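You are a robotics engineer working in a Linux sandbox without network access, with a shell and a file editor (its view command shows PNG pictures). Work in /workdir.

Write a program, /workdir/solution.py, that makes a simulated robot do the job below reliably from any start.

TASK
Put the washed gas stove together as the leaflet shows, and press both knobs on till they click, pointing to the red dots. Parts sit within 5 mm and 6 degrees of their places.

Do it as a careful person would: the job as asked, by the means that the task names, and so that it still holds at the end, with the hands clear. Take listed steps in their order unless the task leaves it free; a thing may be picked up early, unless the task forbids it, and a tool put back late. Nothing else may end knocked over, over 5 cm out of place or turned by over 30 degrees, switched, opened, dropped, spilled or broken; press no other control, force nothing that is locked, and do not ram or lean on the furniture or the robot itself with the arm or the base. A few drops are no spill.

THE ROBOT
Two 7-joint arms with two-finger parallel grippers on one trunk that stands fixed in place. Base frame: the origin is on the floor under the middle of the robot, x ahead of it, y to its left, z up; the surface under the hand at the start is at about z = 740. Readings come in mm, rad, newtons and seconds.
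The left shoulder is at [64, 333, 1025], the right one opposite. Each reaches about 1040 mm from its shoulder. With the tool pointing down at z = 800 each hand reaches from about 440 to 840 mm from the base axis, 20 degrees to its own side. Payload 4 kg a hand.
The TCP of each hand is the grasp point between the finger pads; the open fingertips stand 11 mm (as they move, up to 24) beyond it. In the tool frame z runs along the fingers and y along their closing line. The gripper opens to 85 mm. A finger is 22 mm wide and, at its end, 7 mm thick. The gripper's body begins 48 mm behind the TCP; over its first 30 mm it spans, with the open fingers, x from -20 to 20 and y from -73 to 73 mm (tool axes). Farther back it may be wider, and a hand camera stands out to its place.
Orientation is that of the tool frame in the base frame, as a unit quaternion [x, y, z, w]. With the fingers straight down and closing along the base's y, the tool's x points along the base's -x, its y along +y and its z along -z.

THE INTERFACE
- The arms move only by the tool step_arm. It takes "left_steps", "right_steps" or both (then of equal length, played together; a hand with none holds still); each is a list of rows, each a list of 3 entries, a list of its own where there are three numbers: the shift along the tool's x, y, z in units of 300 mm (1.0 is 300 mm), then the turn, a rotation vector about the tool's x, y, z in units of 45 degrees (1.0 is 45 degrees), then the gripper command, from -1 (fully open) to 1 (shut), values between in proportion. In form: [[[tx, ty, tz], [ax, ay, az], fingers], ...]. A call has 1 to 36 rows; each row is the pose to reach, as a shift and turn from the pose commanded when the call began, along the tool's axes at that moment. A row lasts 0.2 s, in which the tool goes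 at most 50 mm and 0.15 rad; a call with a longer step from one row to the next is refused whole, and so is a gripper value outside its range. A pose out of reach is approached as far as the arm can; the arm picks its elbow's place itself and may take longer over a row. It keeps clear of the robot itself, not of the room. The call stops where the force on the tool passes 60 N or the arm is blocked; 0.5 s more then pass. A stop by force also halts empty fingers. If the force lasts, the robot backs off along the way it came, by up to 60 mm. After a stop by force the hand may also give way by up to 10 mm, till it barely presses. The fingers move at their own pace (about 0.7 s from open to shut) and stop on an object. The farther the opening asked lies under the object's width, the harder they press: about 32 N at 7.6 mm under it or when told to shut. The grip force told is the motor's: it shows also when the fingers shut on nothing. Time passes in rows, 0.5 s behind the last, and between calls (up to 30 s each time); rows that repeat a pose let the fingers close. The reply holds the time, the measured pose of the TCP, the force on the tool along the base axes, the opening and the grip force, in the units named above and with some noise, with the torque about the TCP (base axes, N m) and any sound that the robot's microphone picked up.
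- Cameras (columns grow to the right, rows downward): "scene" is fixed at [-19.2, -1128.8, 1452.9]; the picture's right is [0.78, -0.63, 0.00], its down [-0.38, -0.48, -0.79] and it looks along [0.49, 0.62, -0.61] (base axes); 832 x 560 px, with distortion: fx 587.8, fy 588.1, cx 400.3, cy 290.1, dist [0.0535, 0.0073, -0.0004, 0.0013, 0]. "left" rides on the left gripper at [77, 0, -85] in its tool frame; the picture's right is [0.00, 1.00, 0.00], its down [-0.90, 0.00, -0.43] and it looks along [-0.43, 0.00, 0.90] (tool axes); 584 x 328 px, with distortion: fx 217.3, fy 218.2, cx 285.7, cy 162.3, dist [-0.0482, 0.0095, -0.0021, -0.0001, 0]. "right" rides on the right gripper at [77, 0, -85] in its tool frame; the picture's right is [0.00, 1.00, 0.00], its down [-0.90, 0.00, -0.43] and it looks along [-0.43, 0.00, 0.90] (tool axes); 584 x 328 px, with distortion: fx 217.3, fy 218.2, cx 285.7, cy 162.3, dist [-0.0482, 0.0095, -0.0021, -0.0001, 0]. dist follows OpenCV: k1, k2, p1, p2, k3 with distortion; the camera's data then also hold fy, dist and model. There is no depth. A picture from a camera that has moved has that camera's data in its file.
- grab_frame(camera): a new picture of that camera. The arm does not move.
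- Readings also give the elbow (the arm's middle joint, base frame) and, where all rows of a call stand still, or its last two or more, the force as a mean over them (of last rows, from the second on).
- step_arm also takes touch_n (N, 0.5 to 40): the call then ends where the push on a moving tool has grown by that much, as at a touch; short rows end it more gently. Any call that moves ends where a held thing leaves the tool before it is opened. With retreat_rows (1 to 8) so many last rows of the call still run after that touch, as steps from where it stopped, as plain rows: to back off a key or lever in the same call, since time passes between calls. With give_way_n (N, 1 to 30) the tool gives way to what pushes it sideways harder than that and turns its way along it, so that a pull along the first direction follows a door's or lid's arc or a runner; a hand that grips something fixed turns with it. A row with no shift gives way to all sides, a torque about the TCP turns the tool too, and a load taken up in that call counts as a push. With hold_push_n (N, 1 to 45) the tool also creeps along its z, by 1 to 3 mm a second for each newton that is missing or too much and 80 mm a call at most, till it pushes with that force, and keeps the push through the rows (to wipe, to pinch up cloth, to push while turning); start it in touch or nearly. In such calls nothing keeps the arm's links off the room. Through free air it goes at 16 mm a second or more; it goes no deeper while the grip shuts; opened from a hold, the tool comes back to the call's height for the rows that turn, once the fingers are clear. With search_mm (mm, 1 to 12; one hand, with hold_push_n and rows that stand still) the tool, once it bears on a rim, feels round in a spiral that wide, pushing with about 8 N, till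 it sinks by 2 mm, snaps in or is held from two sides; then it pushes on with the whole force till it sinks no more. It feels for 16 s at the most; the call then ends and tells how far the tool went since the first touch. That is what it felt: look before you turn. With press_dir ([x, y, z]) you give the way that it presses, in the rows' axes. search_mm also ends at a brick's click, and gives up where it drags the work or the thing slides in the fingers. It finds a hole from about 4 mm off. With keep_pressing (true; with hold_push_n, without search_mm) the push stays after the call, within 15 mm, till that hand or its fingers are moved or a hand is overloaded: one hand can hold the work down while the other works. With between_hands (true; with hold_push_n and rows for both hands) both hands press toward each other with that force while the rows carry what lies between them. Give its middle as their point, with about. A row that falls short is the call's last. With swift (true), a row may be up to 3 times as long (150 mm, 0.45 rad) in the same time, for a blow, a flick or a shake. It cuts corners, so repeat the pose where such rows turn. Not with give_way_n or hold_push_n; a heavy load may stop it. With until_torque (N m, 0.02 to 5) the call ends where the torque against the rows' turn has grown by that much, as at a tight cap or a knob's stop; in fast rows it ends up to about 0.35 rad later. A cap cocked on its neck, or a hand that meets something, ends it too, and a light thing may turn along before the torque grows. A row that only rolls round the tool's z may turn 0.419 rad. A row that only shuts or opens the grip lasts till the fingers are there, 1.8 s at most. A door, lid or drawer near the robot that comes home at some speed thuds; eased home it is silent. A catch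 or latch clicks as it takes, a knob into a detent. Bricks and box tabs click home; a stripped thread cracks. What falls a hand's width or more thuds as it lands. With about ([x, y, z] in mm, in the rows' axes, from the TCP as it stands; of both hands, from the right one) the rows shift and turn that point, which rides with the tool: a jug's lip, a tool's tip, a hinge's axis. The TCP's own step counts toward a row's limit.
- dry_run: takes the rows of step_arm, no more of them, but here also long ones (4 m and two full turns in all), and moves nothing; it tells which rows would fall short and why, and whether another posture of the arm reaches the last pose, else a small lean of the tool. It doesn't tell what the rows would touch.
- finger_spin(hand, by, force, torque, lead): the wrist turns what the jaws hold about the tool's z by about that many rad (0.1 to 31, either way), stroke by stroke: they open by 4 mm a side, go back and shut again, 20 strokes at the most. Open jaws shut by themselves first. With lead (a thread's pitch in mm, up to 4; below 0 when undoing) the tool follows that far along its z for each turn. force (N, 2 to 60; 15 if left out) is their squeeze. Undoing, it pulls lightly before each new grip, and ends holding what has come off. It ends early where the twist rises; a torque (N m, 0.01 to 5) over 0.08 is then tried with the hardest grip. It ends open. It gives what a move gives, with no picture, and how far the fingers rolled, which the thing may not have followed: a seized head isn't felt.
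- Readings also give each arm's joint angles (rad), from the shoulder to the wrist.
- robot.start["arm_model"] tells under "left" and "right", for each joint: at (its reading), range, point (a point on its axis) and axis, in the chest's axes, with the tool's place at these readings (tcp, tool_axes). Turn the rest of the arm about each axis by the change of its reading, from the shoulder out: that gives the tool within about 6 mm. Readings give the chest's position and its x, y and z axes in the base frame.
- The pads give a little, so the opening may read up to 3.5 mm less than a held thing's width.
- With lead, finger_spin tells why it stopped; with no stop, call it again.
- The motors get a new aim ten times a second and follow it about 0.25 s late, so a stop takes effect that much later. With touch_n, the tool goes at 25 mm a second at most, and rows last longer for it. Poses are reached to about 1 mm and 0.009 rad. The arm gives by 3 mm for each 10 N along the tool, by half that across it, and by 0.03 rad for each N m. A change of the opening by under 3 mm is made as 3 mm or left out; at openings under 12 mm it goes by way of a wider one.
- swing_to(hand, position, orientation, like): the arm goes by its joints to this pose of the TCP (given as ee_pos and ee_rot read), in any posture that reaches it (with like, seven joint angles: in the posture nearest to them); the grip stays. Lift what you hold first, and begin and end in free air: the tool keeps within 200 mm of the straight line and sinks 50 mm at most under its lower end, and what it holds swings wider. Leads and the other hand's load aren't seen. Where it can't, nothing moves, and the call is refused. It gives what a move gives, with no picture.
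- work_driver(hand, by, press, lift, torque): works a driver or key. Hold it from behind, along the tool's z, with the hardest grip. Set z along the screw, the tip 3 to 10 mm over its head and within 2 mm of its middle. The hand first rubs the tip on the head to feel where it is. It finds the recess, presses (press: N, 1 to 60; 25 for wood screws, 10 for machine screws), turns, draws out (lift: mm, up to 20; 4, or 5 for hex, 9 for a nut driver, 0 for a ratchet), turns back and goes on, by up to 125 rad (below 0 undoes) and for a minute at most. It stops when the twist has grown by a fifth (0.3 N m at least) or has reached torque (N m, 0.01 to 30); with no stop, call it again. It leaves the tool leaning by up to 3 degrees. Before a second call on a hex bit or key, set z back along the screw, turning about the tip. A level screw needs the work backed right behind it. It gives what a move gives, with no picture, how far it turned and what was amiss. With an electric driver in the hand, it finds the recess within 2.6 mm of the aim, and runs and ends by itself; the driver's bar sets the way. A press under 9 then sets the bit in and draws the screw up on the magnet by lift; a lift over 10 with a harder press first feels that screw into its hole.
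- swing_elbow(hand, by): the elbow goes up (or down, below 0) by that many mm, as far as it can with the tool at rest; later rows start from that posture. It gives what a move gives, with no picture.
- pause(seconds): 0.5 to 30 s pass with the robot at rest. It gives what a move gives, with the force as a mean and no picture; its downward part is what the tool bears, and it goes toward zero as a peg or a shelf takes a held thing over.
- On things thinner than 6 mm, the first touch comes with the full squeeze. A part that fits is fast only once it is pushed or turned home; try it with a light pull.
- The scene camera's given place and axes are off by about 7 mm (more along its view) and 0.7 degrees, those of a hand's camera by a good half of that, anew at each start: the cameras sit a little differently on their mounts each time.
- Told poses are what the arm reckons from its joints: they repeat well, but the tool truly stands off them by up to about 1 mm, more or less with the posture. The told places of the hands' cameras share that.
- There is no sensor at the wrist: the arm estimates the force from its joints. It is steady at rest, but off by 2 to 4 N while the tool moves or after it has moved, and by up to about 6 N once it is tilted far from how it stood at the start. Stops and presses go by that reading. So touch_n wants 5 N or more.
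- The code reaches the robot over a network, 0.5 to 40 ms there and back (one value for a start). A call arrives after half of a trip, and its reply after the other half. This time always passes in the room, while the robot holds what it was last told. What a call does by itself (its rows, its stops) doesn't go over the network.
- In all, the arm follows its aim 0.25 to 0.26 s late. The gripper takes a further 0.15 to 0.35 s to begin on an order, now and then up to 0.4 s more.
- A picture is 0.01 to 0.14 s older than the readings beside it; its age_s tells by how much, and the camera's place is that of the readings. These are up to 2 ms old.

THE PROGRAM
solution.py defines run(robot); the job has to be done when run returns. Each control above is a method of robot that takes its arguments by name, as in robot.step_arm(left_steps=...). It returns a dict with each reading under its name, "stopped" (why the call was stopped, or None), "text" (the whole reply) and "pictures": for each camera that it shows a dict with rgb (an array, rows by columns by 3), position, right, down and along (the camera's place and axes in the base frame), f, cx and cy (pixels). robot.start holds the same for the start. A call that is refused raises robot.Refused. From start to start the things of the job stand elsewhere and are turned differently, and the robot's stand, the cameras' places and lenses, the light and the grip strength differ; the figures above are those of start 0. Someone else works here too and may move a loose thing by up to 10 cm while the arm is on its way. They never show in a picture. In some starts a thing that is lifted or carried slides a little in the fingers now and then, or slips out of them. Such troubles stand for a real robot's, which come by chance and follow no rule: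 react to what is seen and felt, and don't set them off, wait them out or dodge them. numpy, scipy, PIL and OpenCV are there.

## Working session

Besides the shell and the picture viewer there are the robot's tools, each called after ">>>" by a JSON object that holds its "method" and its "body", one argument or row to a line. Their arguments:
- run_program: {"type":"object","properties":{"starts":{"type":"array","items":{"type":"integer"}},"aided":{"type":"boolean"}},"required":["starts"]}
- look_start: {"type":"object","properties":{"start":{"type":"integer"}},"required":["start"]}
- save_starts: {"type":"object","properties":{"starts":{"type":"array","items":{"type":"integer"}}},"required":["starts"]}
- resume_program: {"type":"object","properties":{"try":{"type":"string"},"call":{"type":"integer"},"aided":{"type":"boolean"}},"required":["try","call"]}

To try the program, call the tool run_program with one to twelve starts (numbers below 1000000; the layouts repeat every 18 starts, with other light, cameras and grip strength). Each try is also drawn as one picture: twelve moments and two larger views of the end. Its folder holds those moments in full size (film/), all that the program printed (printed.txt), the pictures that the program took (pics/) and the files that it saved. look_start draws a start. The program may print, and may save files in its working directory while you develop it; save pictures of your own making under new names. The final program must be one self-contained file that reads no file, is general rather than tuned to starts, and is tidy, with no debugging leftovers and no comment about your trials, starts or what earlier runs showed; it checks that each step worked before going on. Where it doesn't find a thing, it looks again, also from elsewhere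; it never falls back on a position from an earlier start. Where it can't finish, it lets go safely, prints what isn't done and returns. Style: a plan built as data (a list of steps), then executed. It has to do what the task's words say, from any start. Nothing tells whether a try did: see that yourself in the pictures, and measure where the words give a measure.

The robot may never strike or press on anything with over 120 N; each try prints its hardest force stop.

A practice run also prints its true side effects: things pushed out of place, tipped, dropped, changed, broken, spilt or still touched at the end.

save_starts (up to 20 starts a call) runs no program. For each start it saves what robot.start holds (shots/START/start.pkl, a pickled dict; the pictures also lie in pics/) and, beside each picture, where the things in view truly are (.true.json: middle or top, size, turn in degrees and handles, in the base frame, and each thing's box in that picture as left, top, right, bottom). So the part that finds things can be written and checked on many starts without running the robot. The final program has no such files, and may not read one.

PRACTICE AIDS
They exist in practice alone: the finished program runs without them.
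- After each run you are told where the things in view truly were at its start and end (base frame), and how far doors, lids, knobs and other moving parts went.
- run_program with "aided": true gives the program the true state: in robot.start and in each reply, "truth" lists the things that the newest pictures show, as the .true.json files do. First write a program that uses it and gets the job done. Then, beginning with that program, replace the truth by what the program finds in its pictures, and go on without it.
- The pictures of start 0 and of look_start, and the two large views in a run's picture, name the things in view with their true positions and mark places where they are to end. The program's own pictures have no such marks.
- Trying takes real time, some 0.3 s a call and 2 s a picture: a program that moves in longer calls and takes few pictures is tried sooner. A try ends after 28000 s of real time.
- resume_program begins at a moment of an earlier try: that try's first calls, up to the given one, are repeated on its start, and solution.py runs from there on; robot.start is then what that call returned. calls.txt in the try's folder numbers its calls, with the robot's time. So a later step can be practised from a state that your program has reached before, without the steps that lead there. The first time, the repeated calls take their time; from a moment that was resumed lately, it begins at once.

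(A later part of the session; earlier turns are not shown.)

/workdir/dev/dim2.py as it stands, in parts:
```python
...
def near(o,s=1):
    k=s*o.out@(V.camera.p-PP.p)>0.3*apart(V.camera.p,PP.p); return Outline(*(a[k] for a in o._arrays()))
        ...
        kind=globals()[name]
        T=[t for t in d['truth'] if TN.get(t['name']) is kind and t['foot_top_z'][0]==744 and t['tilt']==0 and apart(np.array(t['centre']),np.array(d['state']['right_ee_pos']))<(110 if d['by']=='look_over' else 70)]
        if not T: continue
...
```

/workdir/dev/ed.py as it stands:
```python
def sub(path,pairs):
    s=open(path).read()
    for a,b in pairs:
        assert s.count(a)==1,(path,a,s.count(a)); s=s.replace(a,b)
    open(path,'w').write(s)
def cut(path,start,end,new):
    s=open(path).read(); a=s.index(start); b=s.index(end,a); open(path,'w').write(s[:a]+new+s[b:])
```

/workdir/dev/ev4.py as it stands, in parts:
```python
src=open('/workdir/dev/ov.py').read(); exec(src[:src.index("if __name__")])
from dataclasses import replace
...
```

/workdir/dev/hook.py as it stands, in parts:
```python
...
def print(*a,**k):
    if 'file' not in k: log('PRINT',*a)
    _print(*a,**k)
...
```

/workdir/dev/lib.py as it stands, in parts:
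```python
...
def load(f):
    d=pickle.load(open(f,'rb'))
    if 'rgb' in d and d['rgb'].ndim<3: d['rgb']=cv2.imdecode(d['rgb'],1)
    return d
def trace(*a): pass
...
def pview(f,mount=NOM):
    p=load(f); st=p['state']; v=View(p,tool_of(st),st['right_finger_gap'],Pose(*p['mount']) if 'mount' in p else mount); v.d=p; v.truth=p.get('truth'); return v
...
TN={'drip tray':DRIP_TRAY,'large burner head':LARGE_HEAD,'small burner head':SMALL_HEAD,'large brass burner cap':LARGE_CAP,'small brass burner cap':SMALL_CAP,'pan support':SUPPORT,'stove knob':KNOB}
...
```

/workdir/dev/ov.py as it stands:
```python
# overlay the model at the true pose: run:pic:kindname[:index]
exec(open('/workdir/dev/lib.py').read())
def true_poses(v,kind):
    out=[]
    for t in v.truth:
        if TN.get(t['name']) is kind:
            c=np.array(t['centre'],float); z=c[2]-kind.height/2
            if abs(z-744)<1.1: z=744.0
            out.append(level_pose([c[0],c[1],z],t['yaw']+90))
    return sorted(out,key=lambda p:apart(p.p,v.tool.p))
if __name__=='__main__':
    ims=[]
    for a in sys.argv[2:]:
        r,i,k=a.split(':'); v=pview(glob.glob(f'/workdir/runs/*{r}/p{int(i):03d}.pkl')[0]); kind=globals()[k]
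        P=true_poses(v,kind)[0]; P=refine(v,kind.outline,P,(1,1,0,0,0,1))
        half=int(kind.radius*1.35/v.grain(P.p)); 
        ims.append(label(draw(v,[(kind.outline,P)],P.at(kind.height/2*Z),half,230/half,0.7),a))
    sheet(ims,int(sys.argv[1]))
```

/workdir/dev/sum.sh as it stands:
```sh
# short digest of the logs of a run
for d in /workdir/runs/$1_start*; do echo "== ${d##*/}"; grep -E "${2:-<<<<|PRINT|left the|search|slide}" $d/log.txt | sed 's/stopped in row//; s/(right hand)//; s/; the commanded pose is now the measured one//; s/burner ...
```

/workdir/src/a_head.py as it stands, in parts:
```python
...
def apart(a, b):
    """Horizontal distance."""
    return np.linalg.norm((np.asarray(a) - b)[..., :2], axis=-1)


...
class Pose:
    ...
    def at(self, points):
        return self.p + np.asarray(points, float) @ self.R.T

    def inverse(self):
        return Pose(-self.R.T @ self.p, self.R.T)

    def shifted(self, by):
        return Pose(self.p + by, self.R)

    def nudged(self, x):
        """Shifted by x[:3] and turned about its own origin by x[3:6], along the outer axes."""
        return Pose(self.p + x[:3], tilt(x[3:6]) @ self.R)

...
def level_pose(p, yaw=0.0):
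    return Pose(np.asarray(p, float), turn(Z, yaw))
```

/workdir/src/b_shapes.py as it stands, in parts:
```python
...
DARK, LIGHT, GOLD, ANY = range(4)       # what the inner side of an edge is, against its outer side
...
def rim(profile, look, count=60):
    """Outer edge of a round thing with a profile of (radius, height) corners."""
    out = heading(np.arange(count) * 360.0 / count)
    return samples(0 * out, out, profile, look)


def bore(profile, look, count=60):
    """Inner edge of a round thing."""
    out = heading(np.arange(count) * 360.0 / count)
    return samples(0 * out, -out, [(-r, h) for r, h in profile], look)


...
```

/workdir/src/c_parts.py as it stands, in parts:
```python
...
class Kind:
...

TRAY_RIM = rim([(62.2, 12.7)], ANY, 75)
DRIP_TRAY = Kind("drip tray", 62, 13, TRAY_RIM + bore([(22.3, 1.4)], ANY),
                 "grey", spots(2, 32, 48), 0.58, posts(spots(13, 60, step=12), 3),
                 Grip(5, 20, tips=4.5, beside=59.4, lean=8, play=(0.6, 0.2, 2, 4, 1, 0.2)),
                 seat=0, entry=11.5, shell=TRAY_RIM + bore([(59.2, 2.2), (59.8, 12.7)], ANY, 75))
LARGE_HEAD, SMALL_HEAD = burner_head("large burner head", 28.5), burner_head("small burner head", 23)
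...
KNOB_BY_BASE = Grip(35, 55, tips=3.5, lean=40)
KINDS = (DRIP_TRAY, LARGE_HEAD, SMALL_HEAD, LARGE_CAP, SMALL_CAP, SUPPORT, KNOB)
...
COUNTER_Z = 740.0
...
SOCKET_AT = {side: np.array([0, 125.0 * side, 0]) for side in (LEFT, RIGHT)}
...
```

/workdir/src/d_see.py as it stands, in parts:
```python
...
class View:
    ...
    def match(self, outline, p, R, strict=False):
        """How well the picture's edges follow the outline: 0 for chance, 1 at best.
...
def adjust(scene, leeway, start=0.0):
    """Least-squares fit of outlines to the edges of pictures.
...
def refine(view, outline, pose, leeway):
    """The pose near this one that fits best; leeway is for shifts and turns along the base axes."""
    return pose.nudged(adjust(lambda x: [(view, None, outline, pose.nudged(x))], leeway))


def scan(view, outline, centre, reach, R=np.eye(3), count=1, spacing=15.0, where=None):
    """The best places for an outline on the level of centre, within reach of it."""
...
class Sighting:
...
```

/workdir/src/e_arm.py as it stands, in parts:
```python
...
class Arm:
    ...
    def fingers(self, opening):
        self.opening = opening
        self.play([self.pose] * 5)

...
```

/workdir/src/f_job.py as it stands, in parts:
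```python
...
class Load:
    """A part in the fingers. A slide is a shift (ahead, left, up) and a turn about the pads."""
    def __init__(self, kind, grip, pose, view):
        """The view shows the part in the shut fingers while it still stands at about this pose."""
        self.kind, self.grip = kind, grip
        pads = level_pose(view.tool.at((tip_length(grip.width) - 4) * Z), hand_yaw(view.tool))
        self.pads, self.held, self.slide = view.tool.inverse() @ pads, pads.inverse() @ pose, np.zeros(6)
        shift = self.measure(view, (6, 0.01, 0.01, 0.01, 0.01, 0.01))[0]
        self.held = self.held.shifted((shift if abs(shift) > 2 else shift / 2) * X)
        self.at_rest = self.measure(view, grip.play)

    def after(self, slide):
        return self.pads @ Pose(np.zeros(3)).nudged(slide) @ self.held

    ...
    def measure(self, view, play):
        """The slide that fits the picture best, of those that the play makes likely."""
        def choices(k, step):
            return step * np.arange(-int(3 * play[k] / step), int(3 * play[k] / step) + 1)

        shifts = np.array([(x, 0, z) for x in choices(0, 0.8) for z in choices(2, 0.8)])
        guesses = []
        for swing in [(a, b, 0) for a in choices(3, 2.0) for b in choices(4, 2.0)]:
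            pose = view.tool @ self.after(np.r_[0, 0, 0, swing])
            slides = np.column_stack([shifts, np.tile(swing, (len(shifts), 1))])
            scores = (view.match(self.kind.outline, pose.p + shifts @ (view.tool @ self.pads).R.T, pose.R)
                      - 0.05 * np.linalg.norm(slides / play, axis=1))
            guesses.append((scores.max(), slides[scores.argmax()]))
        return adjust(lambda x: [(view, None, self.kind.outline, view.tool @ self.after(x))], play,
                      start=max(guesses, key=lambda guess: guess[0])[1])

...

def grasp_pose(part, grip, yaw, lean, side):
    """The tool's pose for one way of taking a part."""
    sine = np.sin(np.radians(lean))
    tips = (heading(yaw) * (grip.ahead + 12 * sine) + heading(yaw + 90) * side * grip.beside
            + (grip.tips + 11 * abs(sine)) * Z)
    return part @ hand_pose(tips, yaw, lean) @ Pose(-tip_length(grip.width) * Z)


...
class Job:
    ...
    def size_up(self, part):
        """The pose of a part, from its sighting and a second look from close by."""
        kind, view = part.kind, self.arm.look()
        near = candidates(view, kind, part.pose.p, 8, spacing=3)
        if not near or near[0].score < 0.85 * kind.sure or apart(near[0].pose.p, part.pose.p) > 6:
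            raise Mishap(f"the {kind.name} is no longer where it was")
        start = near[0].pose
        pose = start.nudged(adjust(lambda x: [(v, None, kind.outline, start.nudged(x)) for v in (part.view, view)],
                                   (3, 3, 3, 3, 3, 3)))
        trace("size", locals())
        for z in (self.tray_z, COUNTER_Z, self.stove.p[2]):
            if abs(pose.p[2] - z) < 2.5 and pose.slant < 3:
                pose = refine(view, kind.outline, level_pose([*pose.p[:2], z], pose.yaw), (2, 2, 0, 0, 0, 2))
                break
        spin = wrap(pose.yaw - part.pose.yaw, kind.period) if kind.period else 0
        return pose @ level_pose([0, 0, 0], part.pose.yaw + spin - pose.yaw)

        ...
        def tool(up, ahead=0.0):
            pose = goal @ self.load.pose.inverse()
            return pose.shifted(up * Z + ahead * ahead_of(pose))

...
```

```bash
cd /workdir; sh dev/sum.sh 014; grep -h ' seat ' runs/014_*/log.txt | awk '{k=$4$5$6; for(i=5;i<=7;i++) if($i ~ /^0\.[0-9][0-9]$/){ k=$4" "$(i-1); s[k]=s[k]" "$i; break}} END{for(k in s) print k,s[k]}'; grep -h ' aim' runs/014_*/log.txt | awk '{printf "%s ",$4; if(NR%10==0) print ""}'
```

```text
== 014_start10
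 58 p011 PRINT fit the drip tray on the left: the fingers missed the drip tray
 78 p015 load drip tray gap 5.6 err [-1.8 0.4 0.4] tilt 2 est 2 slide [ 1.1 0. -0.8 1.4 0.3 0.1] 
 80 p016 load drip tray gap 5.6 err [-0.6 0.2 -0. ] tilt 0 est 1 slide [-0.1 -0.1 1. 2.3 -0.1 -0. ] 
 84 p017 load drip tray gap 5.6 err [-0.7 -0.1 -0.3] tilt 0 est 1 slide [-0. -0. 1. 2.7 -0.4 -0. ] 
 114 p022 load drip tray gap 4.0 err [-1.4 0.5 1.4] tilt 2 est 3 slide [ 0.8 -0.5 -0.7 3. 0.6 0.1] 
 116 p023 load drip tray gap 4.0 err [-0.7 0.4 0. ] tilt 1 est 1 slide [-0.1 -0.2 1. 3.9 -0.6 -0. ] 
 117 p024 load drip tray gap 4.0 err [-0.8 1. 0.7] tilt 1 est 0 slide [-0. -0.2 0.4 3.8 -0.6 0. ] 
 209 p042 load large cap gap 58.9 err [-0.6 -0.4 1.2] tilt 0 est 4 <<<<
 219 p043 load large cap gap 58.9 err [-0.5 -0.3 1.3] tilt 5 est 2 slide [-0.9 0. -0.3 -0. -1.8 -0. ] <<<<
 220 p044 load large cap gap 58.9 err [0. 0.4 0.9] tilt 6 est 0 slide [-0.9 -0. -0. -0. -1.9 -0. ] <<<<
 224 p045 load large cap gap 58.9 err [-0.4 -0. 1.5] tilt 6 est 0 slide [-0.7 -0. -0.3 -0. -1.9 -0. ] <<<<
 244 p049 load small cap gap 48.1 err [-2.6 -0.1 0.9] tilt 0 est 6 <<<<
 252 p050 load small cap gap 48.1 err [-0.6 0.3 0.5] tilt 6 est 4 slide [-1.5 0. -0.4 0. -3.8 0. ] <<<<
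 254 p051 load small cap gap 48.1 err [-2.2 0.8 0.5] tilt 9 est 4 <<<<
 258 p052 load small cap gap 48.1 err [-1. 0.5 2. ] tilt 6 est 2 slide [-0.7 -0.1 -1.3 0. -2.3 -0. ] <<<<
 261 p053 load small cap gap 48.1 err [-1.2 0.1 1.5] tilt 8 est 0 slide [-0.8 -0.1 -1.1 0. -2.2 -0. ] <<<<
 334 p065 load pan support gap 3.6 err [ 0.7 -0.6 -7.5] tilt 0 est 4 dyaw -0 slide [0.3 0.5 3.3 0.2 4. 0.2] <<<<
 337 p066 load pan support gap 3.6 err [ 0.5 0.4 -6.5] tilt 4 est 0 dyaw 0 slide [0.4 0.4 3.2 0.1 3.9 0.2] <<<<
 342 p067 load pan support gap 3.6 err [ 0.4 -0.3 -6.3] tilt 4 est 0 dyaw -0 slide [ 0.5 0.3 3.2 -0.1 3.8 0.1] <<<<
 482 p090 PRINT The stove is put together.
== 014_start11
 61 p013 load drip tray gap 5.4 err [-0.4 0.4 1.7] tilt 1 est 1 slide [ 1.1 -0.4 -2. 1.2 -0.4 0.1] 
 63 p014 load drip tray gap 5.4 err [-0.8 -0. 0.9] tilt 1 est 1 slide [ 0.6 -0.2 -0.8 1.7 -0.8 0.1] 
 68 p015 load drip tray gap 5.4 err [-0.5 -0.3 0.5] tilt 1 est 0 slide [ 0.6 -0.2 -0.2 1.8 -0.6 0.1] 
 79 p017 PRINT fit the drip tray on the left: the drip tray does not show on its seat
 97 p021 load drip tray gap 5.4 err [-0.3 -0.6 -0.5] tilt 2 est 2 slide [ 0.2 -0.2 0.7 1.5 -0. 0. ] 
 99 p022 load drip tray gap 5.4 err [-0.3 0.2 -0.3] tilt 0 est 0 slide [ 0.3 -0.2 0.3 1.5 -0.1 0. ] 
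 103 p023 load drip tray gap 5.4 err [ 0.3 -0.3 0.1] tilt 1 est 1 slide [ 0.2 -0.2 -0. 1.6 -0.1 0. ] 
 115 p025 PRINT fit the drip tray on the left: the drip tray does not show on its seat
 133 p029 load drip tray gap 5.4 err [-1.2 0.5 1.1] tilt 1 est 2 slide [ 0.5 -0.3 -0.2 2.2 -0.7 0.1] 
 135 p030 load drip tray gap 5.4 err [-0.8 0.8 1.5] tilt 1 est 1 slide [ 0.3 -0.2 -0.6 2.1 -1.5 0. ] 
 139 p031 load drip tray gap 5.4 err [-0.2 -0.4 0.8] tilt 1 est 1 slide [ 0. -0. 0.3 2.6 -1.7 0. ] 
 170 p036 load drip tray gap 3.1 err [-1. 0.2 1.3] tilt 9 est 9 slide [ 0.9 -0.3 -3.6 8.9 -0.3 0.1] 
 172 p037 load drip tray gap 3.1 err [-0.3 -0.2 0.7] tilt 0 est 1 slide [ 0.4 -0.3 -1.8 9.6 -0.5 0. ] 
 176 p038 load drip tray gap 3.1 err [-0.7 0.5 1.1] tilt 1 est 0 slide [ 0.5 -0.3 -2.3 9.7 -0.6 0.1] 
 181 p039 load drip tray gap 3.1 err [-0.3 0.4 0.4] tilt 1 est 0 slide [ 0.3 -0.4 -2.6 9.7 -0.4 0. ] 
 192 p041 PRINT fit the drip tray on the right: the drip tray does not show on its seat
 210 p045 load drip tray gap 5.1 err [0.3 0.3 1. ] tilt 2 est 3 slide [ 0.2 -0.1 0.1 2.3 -0.8 0. ] 
 212 p046 load drip tray gap 5.1 err [-1.2 0.1 1.8] tilt 1 est 1 slide [ 1.2 -0.4 -1.7 1.6 -0.5 0.1] 
 213 p047 load drip tray gap 5.1 err [-0.2 1. 0.7] tilt 1 est 1 slide [ 0.3 -0.3 0.1 2.4 -0.9 0. ] 
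 215 p048 load drip tray gap 5.1 err [-0.5 0.7 0.4] tilt 1 est 0 slide [ 0.6 -0.2 -0.1 2.4 -1. 0.1] 
 363 p076 load small cap gap 47.6 err [-0.6 -0.3 -0.3] tilt 0 est 1 slide [ 0.2 0.2 -0.5 0. 1.2 0. ] 
 492 p099 load knob gap 9.9 err [-0.1 0.3 -0.4] tilt 1 est 0 dyaw -0 slide [-0.3 -0.1 -1.6 0. 0.1 -0. ] 
 494 p100 load knob gap 9.9 err [ 0.6 0.1 -1.3] tilt 1 est 0 dyaw 0 slide [-0.3 0.1 -1.3 0. 0.3 -0. ] 
 496 p101 load knob gap 9.9 err [-0.1 0.6 -0.5] tilt 0 est 0 dyaw -0 slide [-0.3 -0.1 -1.5 0. 0.3 -0.1] 
 574 p113 PRINT The stove is put together.
== 014_start12
 69 p013 load drip tray gap 5.2 err [ 0.4 0. -0.5] tilt 2 est 3 slide [ 0.3 -0.1 1. 3.1 -0.4 0. ] 
 71 p014 load drip tray gap 5.2 err [-0.1 0.2 1.4] tilt 1 est 1 slide [ 1.3 -0.4 -1.4 2.4 0.4 0.2] 
 75 p015 load drip tray gap 5.2 err [ 1.5 0.4 -0.4] tilt 0 est 1 slide [ 0.2 -0.2 0.6 3.2 -0.2 0. ] 
 77 p016 load drip tray gap 5.2 err [ 0.5 -0.3 1. ] tilt 1 est 0 slide [ 0.3 -0.1 -0. 3.2 -0.4 0. ] 
 106 p021 load drip tray gap 5.2 err [ 1. -0.3 -0.6] tilt 2 est 3 slide [-0.1 0.2 1.2 -2.8 0.1 0. ] 
 108 p022 load drip tray gap 5.2 err [ 0.7 -0.7 0.5] tilt 1 est 0 slide [ 0.2 0.1 1. -2.9 -0.3 -0. ] 
 112 p023 load drip tray gap 5.2 err [ 0.3 -0.3 -0.2] tilt 1 est 0 slide [ 0.3 0.2 0.8 -2.8 -0.1 -0. ] 
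 116 p024 load drip tray gap 5.2 err [ 0.6 -0.1 -0.5] tilt 0 est 0 slide [ 0.2 0.2 0.9 -3. -0.1 -0. ] 
 216 p043 load large cap gap 58.8 err [-0.9 -0.5 1. ] tilt 0 est 4 <<<<
 226 p044 load large cap gap 58.8 err [ 0.1 -0. 2.3] tilt 3 est 4 slide [-0.9 -0. -1.4 -0. -3.7 -0. ] <<<<
 227 p045 load large cap gap 58.8 err [ 0.3 -0.5 1.8] tilt 7 est 1 slide [-0.8 -0.1 -1.4 -0. -2.9 -0. ] <<<<
 232 p046 load large cap gap 58.8 err [-0.6 -0.2 2.5] tilt 7 est 0 slide [-0.6 0.1 -1.5 -0. -2.8 0. ] <<<<
 252 p050 load small cap gap 47.5 err [-0.3 -0.4 0.4] tilt 0 est 4 <<<<
 261 p051 load small cap gap 47.5 err [ 2.1 -0.2 -0.2] tilt 4 est 4 slide [-1.8 0. 0.2 0. -4.1 -0. ] <<<<
 263 p052 load small cap gap 47.5 err [ 1.6 -0.2 0.4] tilt 8 est 1 slide [-1.3 0.1 0.2 0. -3. 0. ] <<<<
 268 p053 load small cap gap 47.5 err [ 1.6 -0.6 1.5] tilt 7 est 0 slide [-1. 0. -1. 0. -2.8 0. ] <<<<
 343 p065 load pan support gap 4.0 err [-1. -0.8 0.1] tilt 9 est 9 dyaw 0 slide [ 1. 0.2 -1.1 0.1 -8.8 0. ] 
 346 p066 load pan support gap 4.0 err [-0.6 -0.9 0.8] tilt 0 est 0 dyaw 0 slide [ 1. 0.1 -1.1 0.1 -8.9 -0. ] 
 349 p067 load pan support gap 4.0 err [-0.5 -0.4 0.3] tilt 0 est 0 dyaw -0 slide [ 1. 0.1 -1.2 0. -8.9 0. ] 
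 403 p074 PRINT fit the knob on the left: the fingers missed the knob
 504 p092 PRINT The stove is put together.
== 014_start7
 61 p013 load drip tray gap 5.2 err [-1.6 0.5 1.9] tilt 2 est 1 slide [ 1.8 -0.4 -2.2 1.5 0.7 0.2] 
 63 p014 load drip tray gap 5.2 err [-2.5 0.5 1.6] tilt 1 est 0 slide [ 1.6 -0.4 -2.9 1.2 0.8 0.2] <<<<
 67 p015 load drip tray gap 5.2 err [-1.1 0.4 1.3] tilt 1 est 1 slide [ 0.5 -0.1 -0.8 2.2 -0.2 0.1] 
 70 p016 load drip tray gap 5.2 err [-1.6 0.7 1.6] tilt 0 est 1 slide [ 1.8 -0.3 -2.7 1.5 1.2 0.2] 
 75 p017 load drip tray gap 5.2 err [-1.3 0.3 1.7] tilt 2 est 2 slide [ 0.8 -0.1 -1.6 2.2 -0.3 0.1] 
 108 p023 load drip tray gap 5.2 err [ 0.2 0.3 -1. ] tilt 2 est 4 slide [ 0. -0.1 1.3 3.3 0.3 0. ] 
 110 p024 load drip tray gap 5.2 err [0.3 0.5 1.4] tilt 1 est 1 slide [ 0.1 -0.1 -0. 3.3 -0.3 0. ] 
 114 p025 load drip tray gap 5.2 err [-0.1 -0.3 0.6] tilt 1 est 1 slide [-0. -0.1 0.3 2.8 0.4 0. ] 
 210 p043 load large cap gap 58.4 err [-2.7 0.3 1.2] tilt 0 est 5 <<<<
 219 p044 load large cap gap 58.4 err [-1.4 -0.6 1.8] tilt 5 est 3 slide [-1.1 0.5 -1. 0. -2.9 0. ] <<<<
 221 p045 load large cap gap 58.4 err [-1.5 -0.1 2. ] tilt 8 est 0 slide [-1. 0.2 -1.5 0. -3.2 0. ] <<<<
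 226 p046 load large cap gap 58.4 err [-2.4 -0. 0.5] tilt 8 est 3 <<<<
 230 p047 load large cap gap 58.4 err [-1.7 -0.3 1.3] tilt 5 est 2 slide [-0.6 0.2 -0.9 0. -2.1 0. ] <<<<
 231 p048 load large cap gap 58.4 err [-2.8 0.3 0.6] tilt 7 est 2 <<<<
 251 p052 load small cap gap 47.9 err [-1.9 -0. 0.8] tilt 0 est 5 <<<<
 260 p053 load small cap gap 47.9 err [-0.5 0.5 1. ] tilt 5 est 2 slide [-0.8 0.1 -0.1 0. -2.2 -0. ] <<<<
 262 p054 load small cap gap 47.9 err [-0.7 0.1 0.3] tilt 7 est 0 slide [-0.7 0. -0.1 0. -1.7 0. ] <<<<
 264 p055 load small cap gap 47.9 err [-0.9 0.7 1.7] tilt 6 est 0 slide [-0.7 -0.1 -1. 0. -2. -0. ] <<<<
 366 p073 load knob gap 35.3 err [-4.4 0. 4. ] tilt 0 est 0 dyaw -2 <<<<
 374 p074 load knob gap 35.3 err [-4.1 0.1 4.2] tilt 0 est 0 dyaw -2 <<<<
 407 p080 load knob gap 10.1 err [-1. -0. 0.6] tilt 0 est 0 dyaw 0 slide [-0.1 0.1 -1.1 0. -0. -0. ] 
 482 p092 PRINT The stove is put together.
== 014_start8
 61 p013 load drip tray gap 5.6 err [-0.4 -0.2 0.7] tilt 2 est 3 slide [ 0.2 -0.1 0.7 2.4 -0.4 0. ] 
 63 p014 load drip tray gap 5.6 err [-0.6 0.4 -0. ] tilt 1 est 0 slide [ 0.2 -0.2 0.3 2.3 -0.4 0. ] 
 68 p015 load drip tray gap 5.6 err [-0.2 0.3 0.8] tilt 0 est 1 slide [ 0.3 -0.2 0.1 2.5 -0.6 0. ] 
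 72 p016 load drip tray gap 5.6 err [0.2 0.2 1.1] tilt 1 est 0 slide [ 0.2 -0.2 -0.2 2.5 -0.5 0. ] 
 103 p021 load drip tray gap 5.3 err [ 0. 0.1 -0.1] tilt 2 est 3 slide [ 0. -0.1 0.5 2.9 0.1 0. ] 
 105 p022 load drip tray gap 5.3 err [ 0.5 0.4 -0. ] tilt 0 est 1 slide [ 0.2 -0.1 0.3 3.2 -0.2 0. ] 
 110 p023 load drip tray gap 5.3 err [ 0.4 -0.4 0.9] tilt 0 est 0 slide [ 0.3 -0.1 0.2 3.2 -0.2 0. ] 
 242 p048 load small cap gap 47.6 err [-1.7 -0.2 1.4] tilt 0 est 3 <<<<
 251 p049 load small cap gap 47.6 err [-1.7 0.3 0.7] tilt 3 est 0 <<<<
 253 p050 load small cap gap 47.6 err [-2.4 -0.1 1. ] tilt 3 est 0 <<<<
 257 p051 load small cap gap 47.6 err [-1.4 0.2 2. ] tilt 3 est 2 slide [-0.6 0.1 -1. -0. -1.8 0. ] 
 257 p051 PRINT fit the small cap on the right: the small burner cap does not show in the fingers
 262 p052 load small cap gap 47.6 err [-2.8 0. 1. ] tilt 5 est 2 <<<<
 516 p095 PRINT The stove is put together.
== 014_start9
 64 p013 load drip tray gap 3.6 err [-1.5 0.6 1.8] tilt 3 est 3 slide [ 1.2 -0.4 -2.7 2.9 -0. 0.1] 
 66 p014 load drip tray gap 3.6 err [-0.8 0.5 0.1] tilt 1 est 1 slide [ 0.2 -0.2 -0.3 3.9 -0.3 0. ] 
 71 p015 load drip tray gap 3.6 err [-1.8 0.2 1.8] tilt 1 est 0 slide [ 0.7 -0.2 -2.1 3.6 -0.5 0.1] 
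 75 p016 load drip tray gap 3.6 err [-1.4 0.2 1. ] tilt 1 est 0 slide [ 0.4 -0.3 -1.2 3.9 -0.5 0. ] 
 107 p022 load drip tray gap 5.6 err [-0.3 -0.4 -0.3] tilt 2 est 3 slide [-0.2 0.1 1.3 -3. -0.4 0. ] 
 109 p023 load drip tray gap 5.6 err [-0.1 -0.8 -0.3] tilt 1 est 1 slide [-0.3 0.3 0.2 -2. 0.4 0. ] 
 113 p024 load drip tray gap 5.6 err [-1. -0.1 0.5] tilt 1 est 0 slide [-0.2 0.1 0.1 -2.3 0.4 0. ] 
 224 p045 load large cap gap 58.8 err [-0.8 -0.5 -1.2] tilt 0 est 1 slide [0.4 0.1 0.5 0. 1.1 0. ] 
 259 p052 load small cap gap 47.6 err [-0.5 -0.5 -1.5] tilt 0 est 0 slide [-0. 0.3 1.5 -0. -0.1 0. ] 
 482 p089 PRINT The stove is put together.
drip tray  0.47 0.44 0.42 0.44 0.24 0.32 0.52 0.26 0.30 0.49 0.51 0.51 0.44 0.43 0.46 0.49 0.51 0.47 0.42 0.46
large cap  0.85 0.97 0.93 0.80 0.92 0.91
small cap  0.86 0.97 0.89 0.76 0.92 0.91
small head  0.79 0.80 0.86 0.84 0.86 0.84
knob knob  0.93 0.93 0.93 0.92 0.93 0.93 0.91 0.92 0.93 0.93 0.93 0.93
large head  0.95 0.90 0.89 0.90 0.87 0.87
pan support  0.77 0.81 0.80 0.82 0.81 0.81 0.80 0.81 0.80 0.81 0.79 0.80
0.98 0.95 0.99 0.99 0.82 0.83 0.46 0.48 0.90 0.94 
0.97 0.97 0.94 0.96 0.99 0.87 0.84 0.71 0.78 0.52 
0.40 0.94 0.97 0.90 0.97 0.89 0.96 0.71 0.77 0.53 
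0.43 0.97 0.97 0.94 0.92 0.98 0.97 0.89 0.81 0.45 
0.46 0.98 0.96 0.87 0.96 0.95 0.96 0.76 0.79 0.75 
0.45 0.47 0.92 0.98 0.99 0.96 0.73 0.89 0.76 0.76 
0.45 0.41 0.94 0.92 
```

View /workdir/runs/014_start12/film.png

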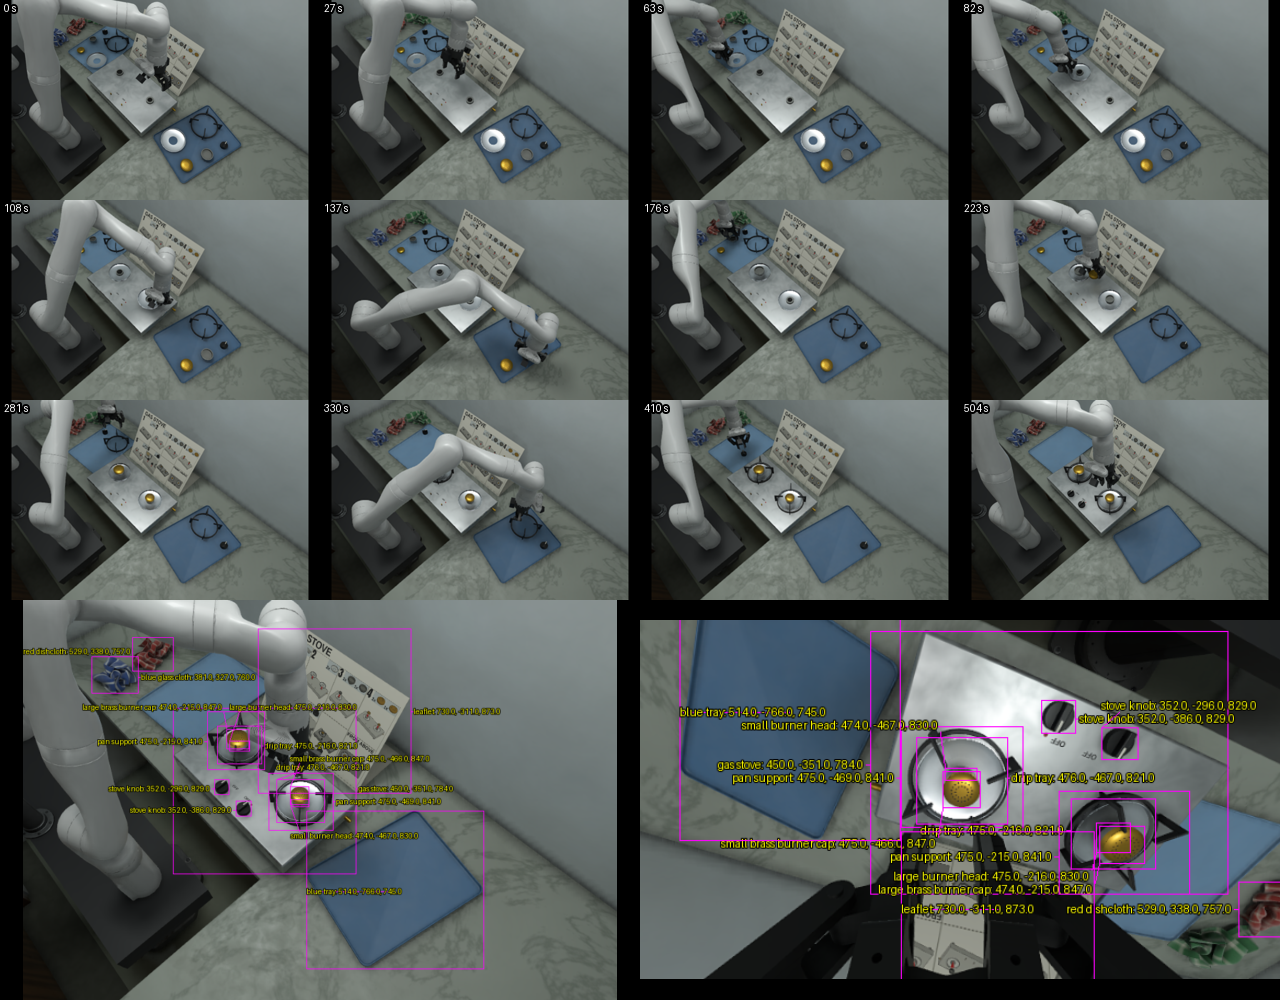

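```bash
cd /workdir && grep -h ' size ' runs/014_*/log.txt | sed 's/burner //; s/\[ */[/g; s/  */ /g' | python -c "
import sys,re,collections
D=collections.defaultdict(list)
for l in sys.stdin:
    m=re.search(r'size (.*?) (\d\.\d\d) \[(.*?)\] slant (\S+)',l); D[m[1]].append('%.1f/%s'%(float(m[3].split()[2])-744,m[4]))
for k in D: print(k,' '.join(D[k]))
"; for s in 7 8 11 12; do grep -E 'seat drip|aim 0\.[45]' runs/014_start$s/log.txt | cut -c1-110; done; python dev/ov.py 4 14_start11:16:DRIP_TRAY 14_start11:17:DRIP_TRAY 14_start11:40:DRIP_TRAY 14_start7:18:DRIP_TRAY 14_start12:66:DRIP_TRAY 14_start12:25:DRIP_TRAY 14_start7:41:LARGE_CAP 14_start7:42:LARGE_CAP
```

```text
drip tray 0.5/1.1 0.5/0.6 0.5/0.4 -0.5/1.6 68.7/2.0 68.3/2.5 0.3/0.2 68.2/0.9 -0.6/2.5 0.6/0.5 -0.2/1.5 0.6/0.6 -0.4/1.2 -0.3/0.5 -0.6/1.4 0.3/0.1
large head 0.2/0.4 0.2/0.6 1.0/0.5 0.7/0.7 0.2/0.9 0.2/0.4
small head 1.5/1.7 0.5/1.1 1.8/1.6 1.5/2.4 1.0/2.1 -1.0/0.4
large cap -1.2/4.4 1.3/2.0 -1.0/3.9 -1.1/4.9 -0.3/2.2 -0.3/2.7
small cap -0.8/5.5 -0.3/3.0 -0.4/3.8 -0.8/4.8 -1.3/3.3 0.9/2.3 -0.5/2.0
pan support -0.3/0.2 -0.2/0.2 0.0/0.1 0.2/0.0 0.0/0.1 0.5/0.1 -0.3/0.1 0.2/0.1 -0.6/0.1 -0.3/0.2 -0.7/0.1 -0.1/0.1
knob -1.9/1.3 -0.9/1.7 -0.5/1.9 0.8/0.8 0.3/0.7 -0.5/1.4 -0.6/0.3 0.9/2.4 1.2/1.6 0.2/1.0 1.0/0.7 0.1/1.9 0.2/1.9 -2.8/0.6 0.0/1.8 -0.6/1.4 0.9/1.6 0.6/1.1 -0.1/0.5 -0.3/1.3 0.3/1.7 -0.8/0.5 -1.5/0.3 -1.6/0.8 1.3/1.2
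   83 p018  seat drip tray 0.44 [5.7 1.  0. ] -0.0 true-est [-7.1 -0.8 -0.1] tilt 0
   86 p019  seat drip tray 0.43 [-0.3 -0.6 -0. ] -0.0 true-est [-1.1  0.7 -0.1] tilt 0
  122 p026  seat drip tray 0.46 [ 1.6  1.8 -0. ] -0.0 true-est [-1.8 -0.7 -0.1] tilt 0
  298 p061  aim 0.45 [-0.3  1.5  0. ]
  338 p068  aim 0.46 [-0.1  3.  -0. ]
   81 p017  seat drip tray 0.49 [ 1.1  2.2 -0. ] 0.4 true-est [-1.1 -0.8  0.3] tilt 0
  118 p024  seat drip tray 0.51 [-0.1  0.7  0. ] 0.4 true-est [-0.5  0.7  0.3] tilt 0
  331 p064  aim 0.45 [ 0.8  1.8 -0. ]
  369 p071  aim 0.47 [-0.8  2.1 -0. ]
   76 p016  seat drip tray 0.42 [6.1 3.2 0. ] 0.1 true-est [-6.7 -2.4 -0.1] tilt 0
   79 p017  seat drip tray 0.44 [0.4 7.7 0. ] 0.1 true-est [-0.9 -6.9 -0.1] tilt 0
  112 p024  seat drip tray 0.24 [-0.8  0.6 -0. ] 0.1 true-est [ 0.2 -0.8 -0.1] tilt 0
  115 p025  seat drip tray 0.32 [-0.5  0.6 -0. ] 0.1 true-est [-0.1 -0.7 -0.1] tilt 0
  148 p032  seat drip tray 0.52 [-0.3  1.4  0. ] 0.1 true-est [-0.3 -1.6 -0.1] tilt 0
  189 p040  seat drip tray 0.26 [-1.3  0.4 -0. ] 0.1 true-est [ 0.4 -0.6 -0.1] tilt 0
  192 p041  seat drip tray 0.30 [-1.4  0.8 -0. ] 0.1 true-est [ 0.4 -1.  -0.1] tilt 0
  224 p049  seat drip tray 0.49 [0.7 0.7 0. ] 0.1 true-est [-0.6 -0.9 -0.1] tilt 0
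  395 p082  aim 0.52 [-0.3  1.  -0. ]
  432 p089  aim 0.40 [ 0.1  1.  -0. ]
   85 p017  seat drip tray 0.51 [ 0.8  1.2 -0. ] -0.3 true-est [-0.8 -0.9 -0. ] tilt 0
  125 p025  seat drip tray 0.51 [2.8 0.9 0. ] -0.3 true-est [-1.7 -0.7 -0. ] tilt 0
  304 p059  aim 0.53 [-0.4  0.8  0. ]
  346 p066  aim 0.43 [ 0.8 -5.6 -0. ]
```

View /workdir/pics/a.png

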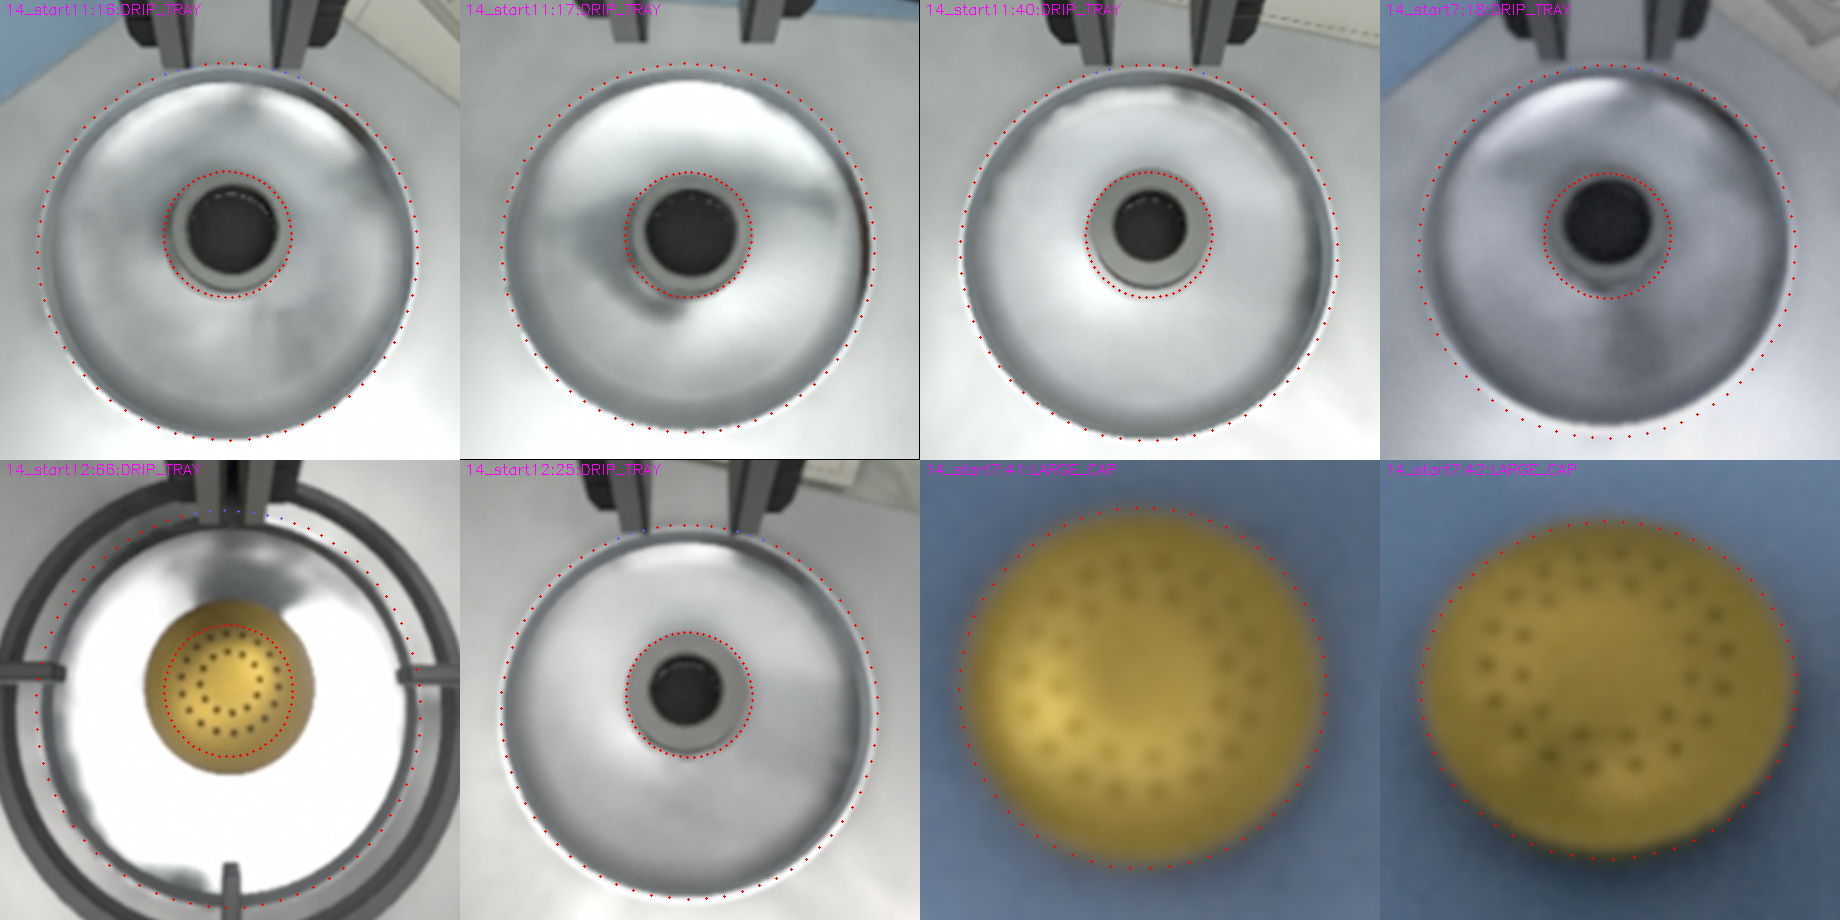

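```bash
cd /workdir && python - <<'E'
exec(open('dev/ed.py').read())
sub('src/c_parts.py',[("shell=TRAY_RIM + bore([(59.2, 2.2), (59.8, 12.7)], ANY, 75))","shell=bore([(60.2, 12.7)], LIGHT, 75))"),
('''TRAY_RIM = rim([(62.2, 12.7)], ANY, 75)
DRIP_TRAY = Kind("drip tray", 62, 13, TRAY_RIM + bore''','''DRIP_TRAY = Kind("drip tray", 62, 13, rim([(62.2, 12.7)], ANY, 75) + bore'''),
("play=(0.6, 0.2, 2, 4, 1, 0.2)","play=(0.3, 0.2, 1.2, 5, 1, 0.2)")])
cut('src/f_job.py','        return adjust(lambda x: [(view, None, self.kind.outline, view.tool @ self.after(x))], play,','def grasp_pose','''        fits = [adjust(lambda x: [(view, None, self.kind.outline, view.tool @ self.after(x))], play, start)
                for start in (self.slide + self.at_rest, max(guesses, key=lambda guess: guess[0])[1])]
        return max(fits, key=lambda x: self.score(view, x) - 0.03 * np.linalg.norm(x / play))

    def score(self, view, slide):
        return Sighting(self.kind, view.tool @ self.after(slide), view).score

    def follow(self, view):
        """Take note if the part has slid; returns whether it shows in the fingers."""
        slide = self.measure(view, self.grip.play)
        score = self.score(view, slide)
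        if score > self.score(view, self.slide + self.at_rest) + 0.1:
            self.slide = slide - self.at_rest
        return score > 0.55 * self.kind.sure


''')
sub('src/f_job.py',[('''        self.pads, self.held, self.slide = view.tool.inverse() @ pads, pads.inverse() @ pose, np.zeros(6)
''','''        self.pads, self.held = view.tool.inverse() @ pads, pads.inverse() @ pose
        self.slide = self.at_rest = np.zeros(6)
''')])
cut('src/f_job.py','        start = near[0].pose\n','        spin = wrap','''
        def fitted(start, leeway):
            return start.nudged(adjust(lambda x: [(v, None, kind.outline, start.nudged(x))
                                                  for v in (part.view, view)], leeway))

        pose = fitted(near[0].pose, (3, 3, 3, 3, 3, 3))
        trace("size", locals())
        for z in (self.tray_z, COUNTER_Z, self.stove.p[2]):
            if abs(pose.p[2] - z) < 3.3 and kind.radius * np.radians(pose.slant) < 3.4:
                pose = fitted(level_pose([*pose.p[:2], z], pose.yaw), (2, 2, 0, 0, 0, 2))
                break
''')
E
cat > dev/ev2.py <<'E'
exec(open('/workdir/dev/lib.py').read())
from multiprocessing import Pool
K={k.name:k for k in KINDS}; cv2.setNumThreads(1)
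def one(run):
  L=None; out=[]
  for f in sorted(glob.glob(run+'/p*.pkl')):
    d=pickle.load(open(f,'rb'))
    if not d['load']: L=None; prev=f; continue
    kind=K[d['load'][0]]; grip=KNOB_BY_BASE if d['load'][1]==35 else kind.grip
    if len(sys.argv)>2 and not any(a in kind.name for a in sys.argv[2:]): continue
    if L is None:
        v=pview(prev); t=min((t for t in v.truth if TN.get(t['name']) is kind),key=lambda t:apart(np.array(t['centre']),v.tool.p))
        if t['foot_top_z'][0]>745: L=0; continue
        P=level_pose([*t['centre'][:2],d['stove'][0][2]-70.5],(v.tool@Pose(*d['load'][2])).yaw)
        q=v.tool.inverse().at(P.p); P=P.shifted((np.sign(q[1])*grip.beside-q[1])*v.tool.R[:,1])
        L=Load(kind,grip,P,v)
    if not L: continue
    v=pview(f); s0=L.slide; ok=L.follow(v)
    P=v.tool@L.pose; m=P.at(kind.height/2*Z)
    t=min((t for t in v.truth if TN.get(t['name']) is kind),key=lambda t:apart(np.array(t['centre']),m)); e=(np.array(t['centre'])-m)@(v.tool@L.pads).R
    sc=L.score(v,L.slide+L.at_rest)
    bad=np.abs(e).max()>1.9 or not ok or sc<0.45
    out.append(((kind.name,grip.width),np.r_[e,sc],' '.join(map(str,[f[18:-4],kind.name[:14],'%.2f'%sc,'err',e.round(1),'tilt',t['tilt'],'%.1f'%P.slant,'slide',L.slide.round(1),'' if ok else 'NOT SEEN'])) if bad or (s0 is not L.slide and kind is not DRIP_TRAY) else ''))
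  return out
with Pool(2) as P: O=sum(P.map(one,sorted(glob.glob(f'/workdir/runs/{sys.argv[1]}_*'))),[])
errs={}
for k,e,t in O:
    errs.setdefault(k,[]).append(e)
    if t: print(t)
for k,a in errs.items(): a=np.array(a); print(k,len(a),a.mean(0),a.std(0),a[:,3].min().round(2))
E
time python dev/ev2.py 014 | cut -c1-130
cat > dev/ev3.py <<'E'
src=open('/workdir/dev/ov.py').read(); exec(src[:src.index("if __name__")])
res={}
for f in sorted(glob.glob('/workdir/runs/014_*/p*.pkl')):
    d=pickle.load(open(f,'rb'))
    sup=d['load'] and d['load'][0]=='pan support' and d['state']['right_ee_pos'][2]<905
    if not sup:
        if d['by']!='seated' or any(t['name'].endswith('head') and t['centre'][2]>800 for t in d['truth']): continue
    v=pview(f); st=Pose(*d['stove']); T=true_poses(v,DRIP_TRAY)[0]
    seat=min((st@level_pose(SOCKET_AT[s]) for s in(1,-1)),key=lambda p:apart(p.p,T.p))
    for r in (59.8,60.2,60.6):
        o=bore([(r,12.7)],LIGHT,75); ps=scan(v,o,seat.p,6)
        P=refine(v,o,Pose(ps[0]),(2,2,0,0,0,0)) if ps else seat
        res.setdefault((bool(sup),r),[]).append((v.match(o,P.p,P.R,strict=True),apart(P.p,T.p)))
for k in sorted(res): a=np.array(res[k]); print(k,len(a),'score',np.percentile(a[:,0],[0,20,50,100]),'err',np.percentile(a[:,1],[50,80,100]))
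E
python dev/ev3.py
```

```text
start10/p045 large burner c 0.76 err [-1.1  0.4 -0.6] tilt 6 7.3 slide [ 0.4 -0.2  0.5  0.   1.1  0. ] 
start10/p052 small burner c 0.86 err [ 0.1  0.5 -0. ] tilt 6 7.0 slide [ 0.3 -0.2 -0.   0.   1.4 -0. ] 
start11/p068 large burner c 0.86 err [-0.2 -0.3 -0.9] tilt 0 0.7 slide [ 0.4  0.  -0.2  0.1  0.7 -0. ] 
start11/p074 small burner c 0.82 err [ 0.  -0.3 -0.3] tilt 0 0.4 slide [-0.5  0.4  0.3  0.1 -0.4  0. ] 
start11/p075 small burner c 0.88 err [-0.1 -0.4 -0.9] tilt 0 0.5 slide [-0.1  0.3  0.4  0.1  0.5 -0. ] 
start11/p076 small burner c 0.85 err [-0.5 -0.3 -0.4] tilt 0 1.4 slide [ 0.1  0.2 -0.5  0.   1.3  0. ] 
start11/p099 knob 0.82 err [-0.2  0.1 -0.7] tilt 1 0.1 slide [-0.4 -0.1 -1.3 -0.   0.2  0. ] 
start11/p106 knob 0.70 err [ 0.2 -0.8 -0.7] tilt 1 0.5 slide [ 0.3  0.3  0.5 -0.   0.5 -0. ] 
start12/p046 large burner c 0.79 err [-1.1 -0.1  0.2] tilt 7 7.5 slide [ 0.3 -0.  -0.1  0.   0.8 -0. ] 
start12/p053 small burner c 0.88 err [-0.1 -0.5  0.2] tilt 7 8.2 slide [ 0.3 -0.  -0.1  0.   1.3 -0. ] 
start12/p065 pan support 0.85 err [-0.9 -1.   0.2] tilt 9 8.8 slide [ 1.   0.3 -1.2  0.1 -8.8  0. ] 
start7/p032 large burner h 0.73 err [ 0.2 -0.3 -0.8] tilt 0 0.9 slide [-0.   0.2  0.6 -0.   0.9 -0. ] 
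start7/p046 large burner c 0.72 err [-0.4 -0.4 -1.1] tilt 8 9.1 slide [ 0.2  0.1  0.4  0.   0.8 -0. ] 
start7/p055 small burner c 0.74 err [-0.8  0.5 -0.2] tilt 6 7.8 slide [ 0.3  0.1  0.   0.   1.3 -0. ] 
start8/p043 large burner c 0.85 err [-0.8 -0.6 -0.2] tilt 0 0.7 slide [ 0.4  0.1  0.2 -0.   0.6  0. ] 
start8/p049 small burner c 0.81 err [ 0.2  0.1 -0.8] tilt 3 2.9 slide [-0.1  0.1  0.4  0.  -0.7  0. ] 
start8/p051 small burner c 0.65 err [-0.7  0.1 -0.5] tilt 3 3.2 slide [ 0.2  0.   0.6  0.   0.2 -0. ] 
start8/p052 small burner c 0.89 err [-0.8 -0.2  0.1] tilt 5 4.5 slide [-0.2  0.1 -0.1  0.1 -0.5  0. ] 
start8/p057 small burner c 0.82 err [-0.6 -0.3  0.4] tilt 0 0.6 slide [ 0.4  0.2  0.   0.   0.6 -0. ] 
start8/p058 small burner c 0.75 err [-0.5 -0.5 -1.1] tilt 0 0.9 slide [ 0.5  0.1  0.5  0.   0.9 -0. ] 
start9/p044 large burner c 0.88 err [-0.3 -0.8 -0.9] tilt 0 0.5 slide [ 0.4  0.1  0.2 -0.   0.8 -0. ] 
start9/p050 small burner c 0.78 err [-0.7  0.  -0.7] tilt 0 0.8 slide [-0.3  0.3  0.8  0.  -0.9  0. ] 
start9/p051 small burner c 0.86 err [-1.2 -0.3 -1.4] tilt 0 0.4 slide [ 0.2  0.3  0.7 -0.   0.2  0. ] 
('drip tray', 5) 43 [-0.17  0.    0.04  0.76] [0.44 0.39 0.49 0.03] 0.69
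('large burner head', 57.0) 18 [0.03 0.15 0.09 0.78] [0.32 0.31 0.4  0.06] 0.61
('small burner head', 46) 19 [-0.17 -0.13  0.06  0.84] [0.36 0.39 0.3  0.04] 0.79
('large burner cap', 59.0) 20 [-0.48 -0.18 -0.52  0.81] [0.33 0.35 0.38 0.07] 0.69
('small burner cap', 48) 23 [-0.33 -0.03 -0.43  0.78] [0.38 0.35 0.43 0.08] 0.64
('pan support', 4) 36 [-0.01 -0.22  0.04  0.75] [0.37 0.45 0.37 0.04] 0.66
('knob', 35) 12 [-0.04  0.07  0.14  0.75] [0.42 0.35 0.68 0.09] 0.6
('knob', 10) 36 [-0.06 -0.06  0.08  0.77] [0.45 0.35 0.51 0.03] 0.71
(False, 59.8) 20 score [0.51 0.58 0.73 0.95] err [0.71 0.93 1.11]
(False, 60.2) 20 score [0.85 0.9  0.96 0.99] err [0.69 0.87 1.08]
(False, 60.6) 20 score [0.97 0.99 0.99 1.  ] err [0.67 0.86 1.07]
(True, 59.8) 24 score [0.34 0.41 0.46 0.52] err [0.97 1.56 2.02]
(True, 60.2) 24 score [0.4  0.46 0.58 0.82] err [0.7  0.86 1.62]
(True, 60.6) 24 score [0.54 0.66 0.76 0.94] err [0.6  0.85 1.09]
real	0m51.056s
user	1m38.441s
sys	0m1.339s
```

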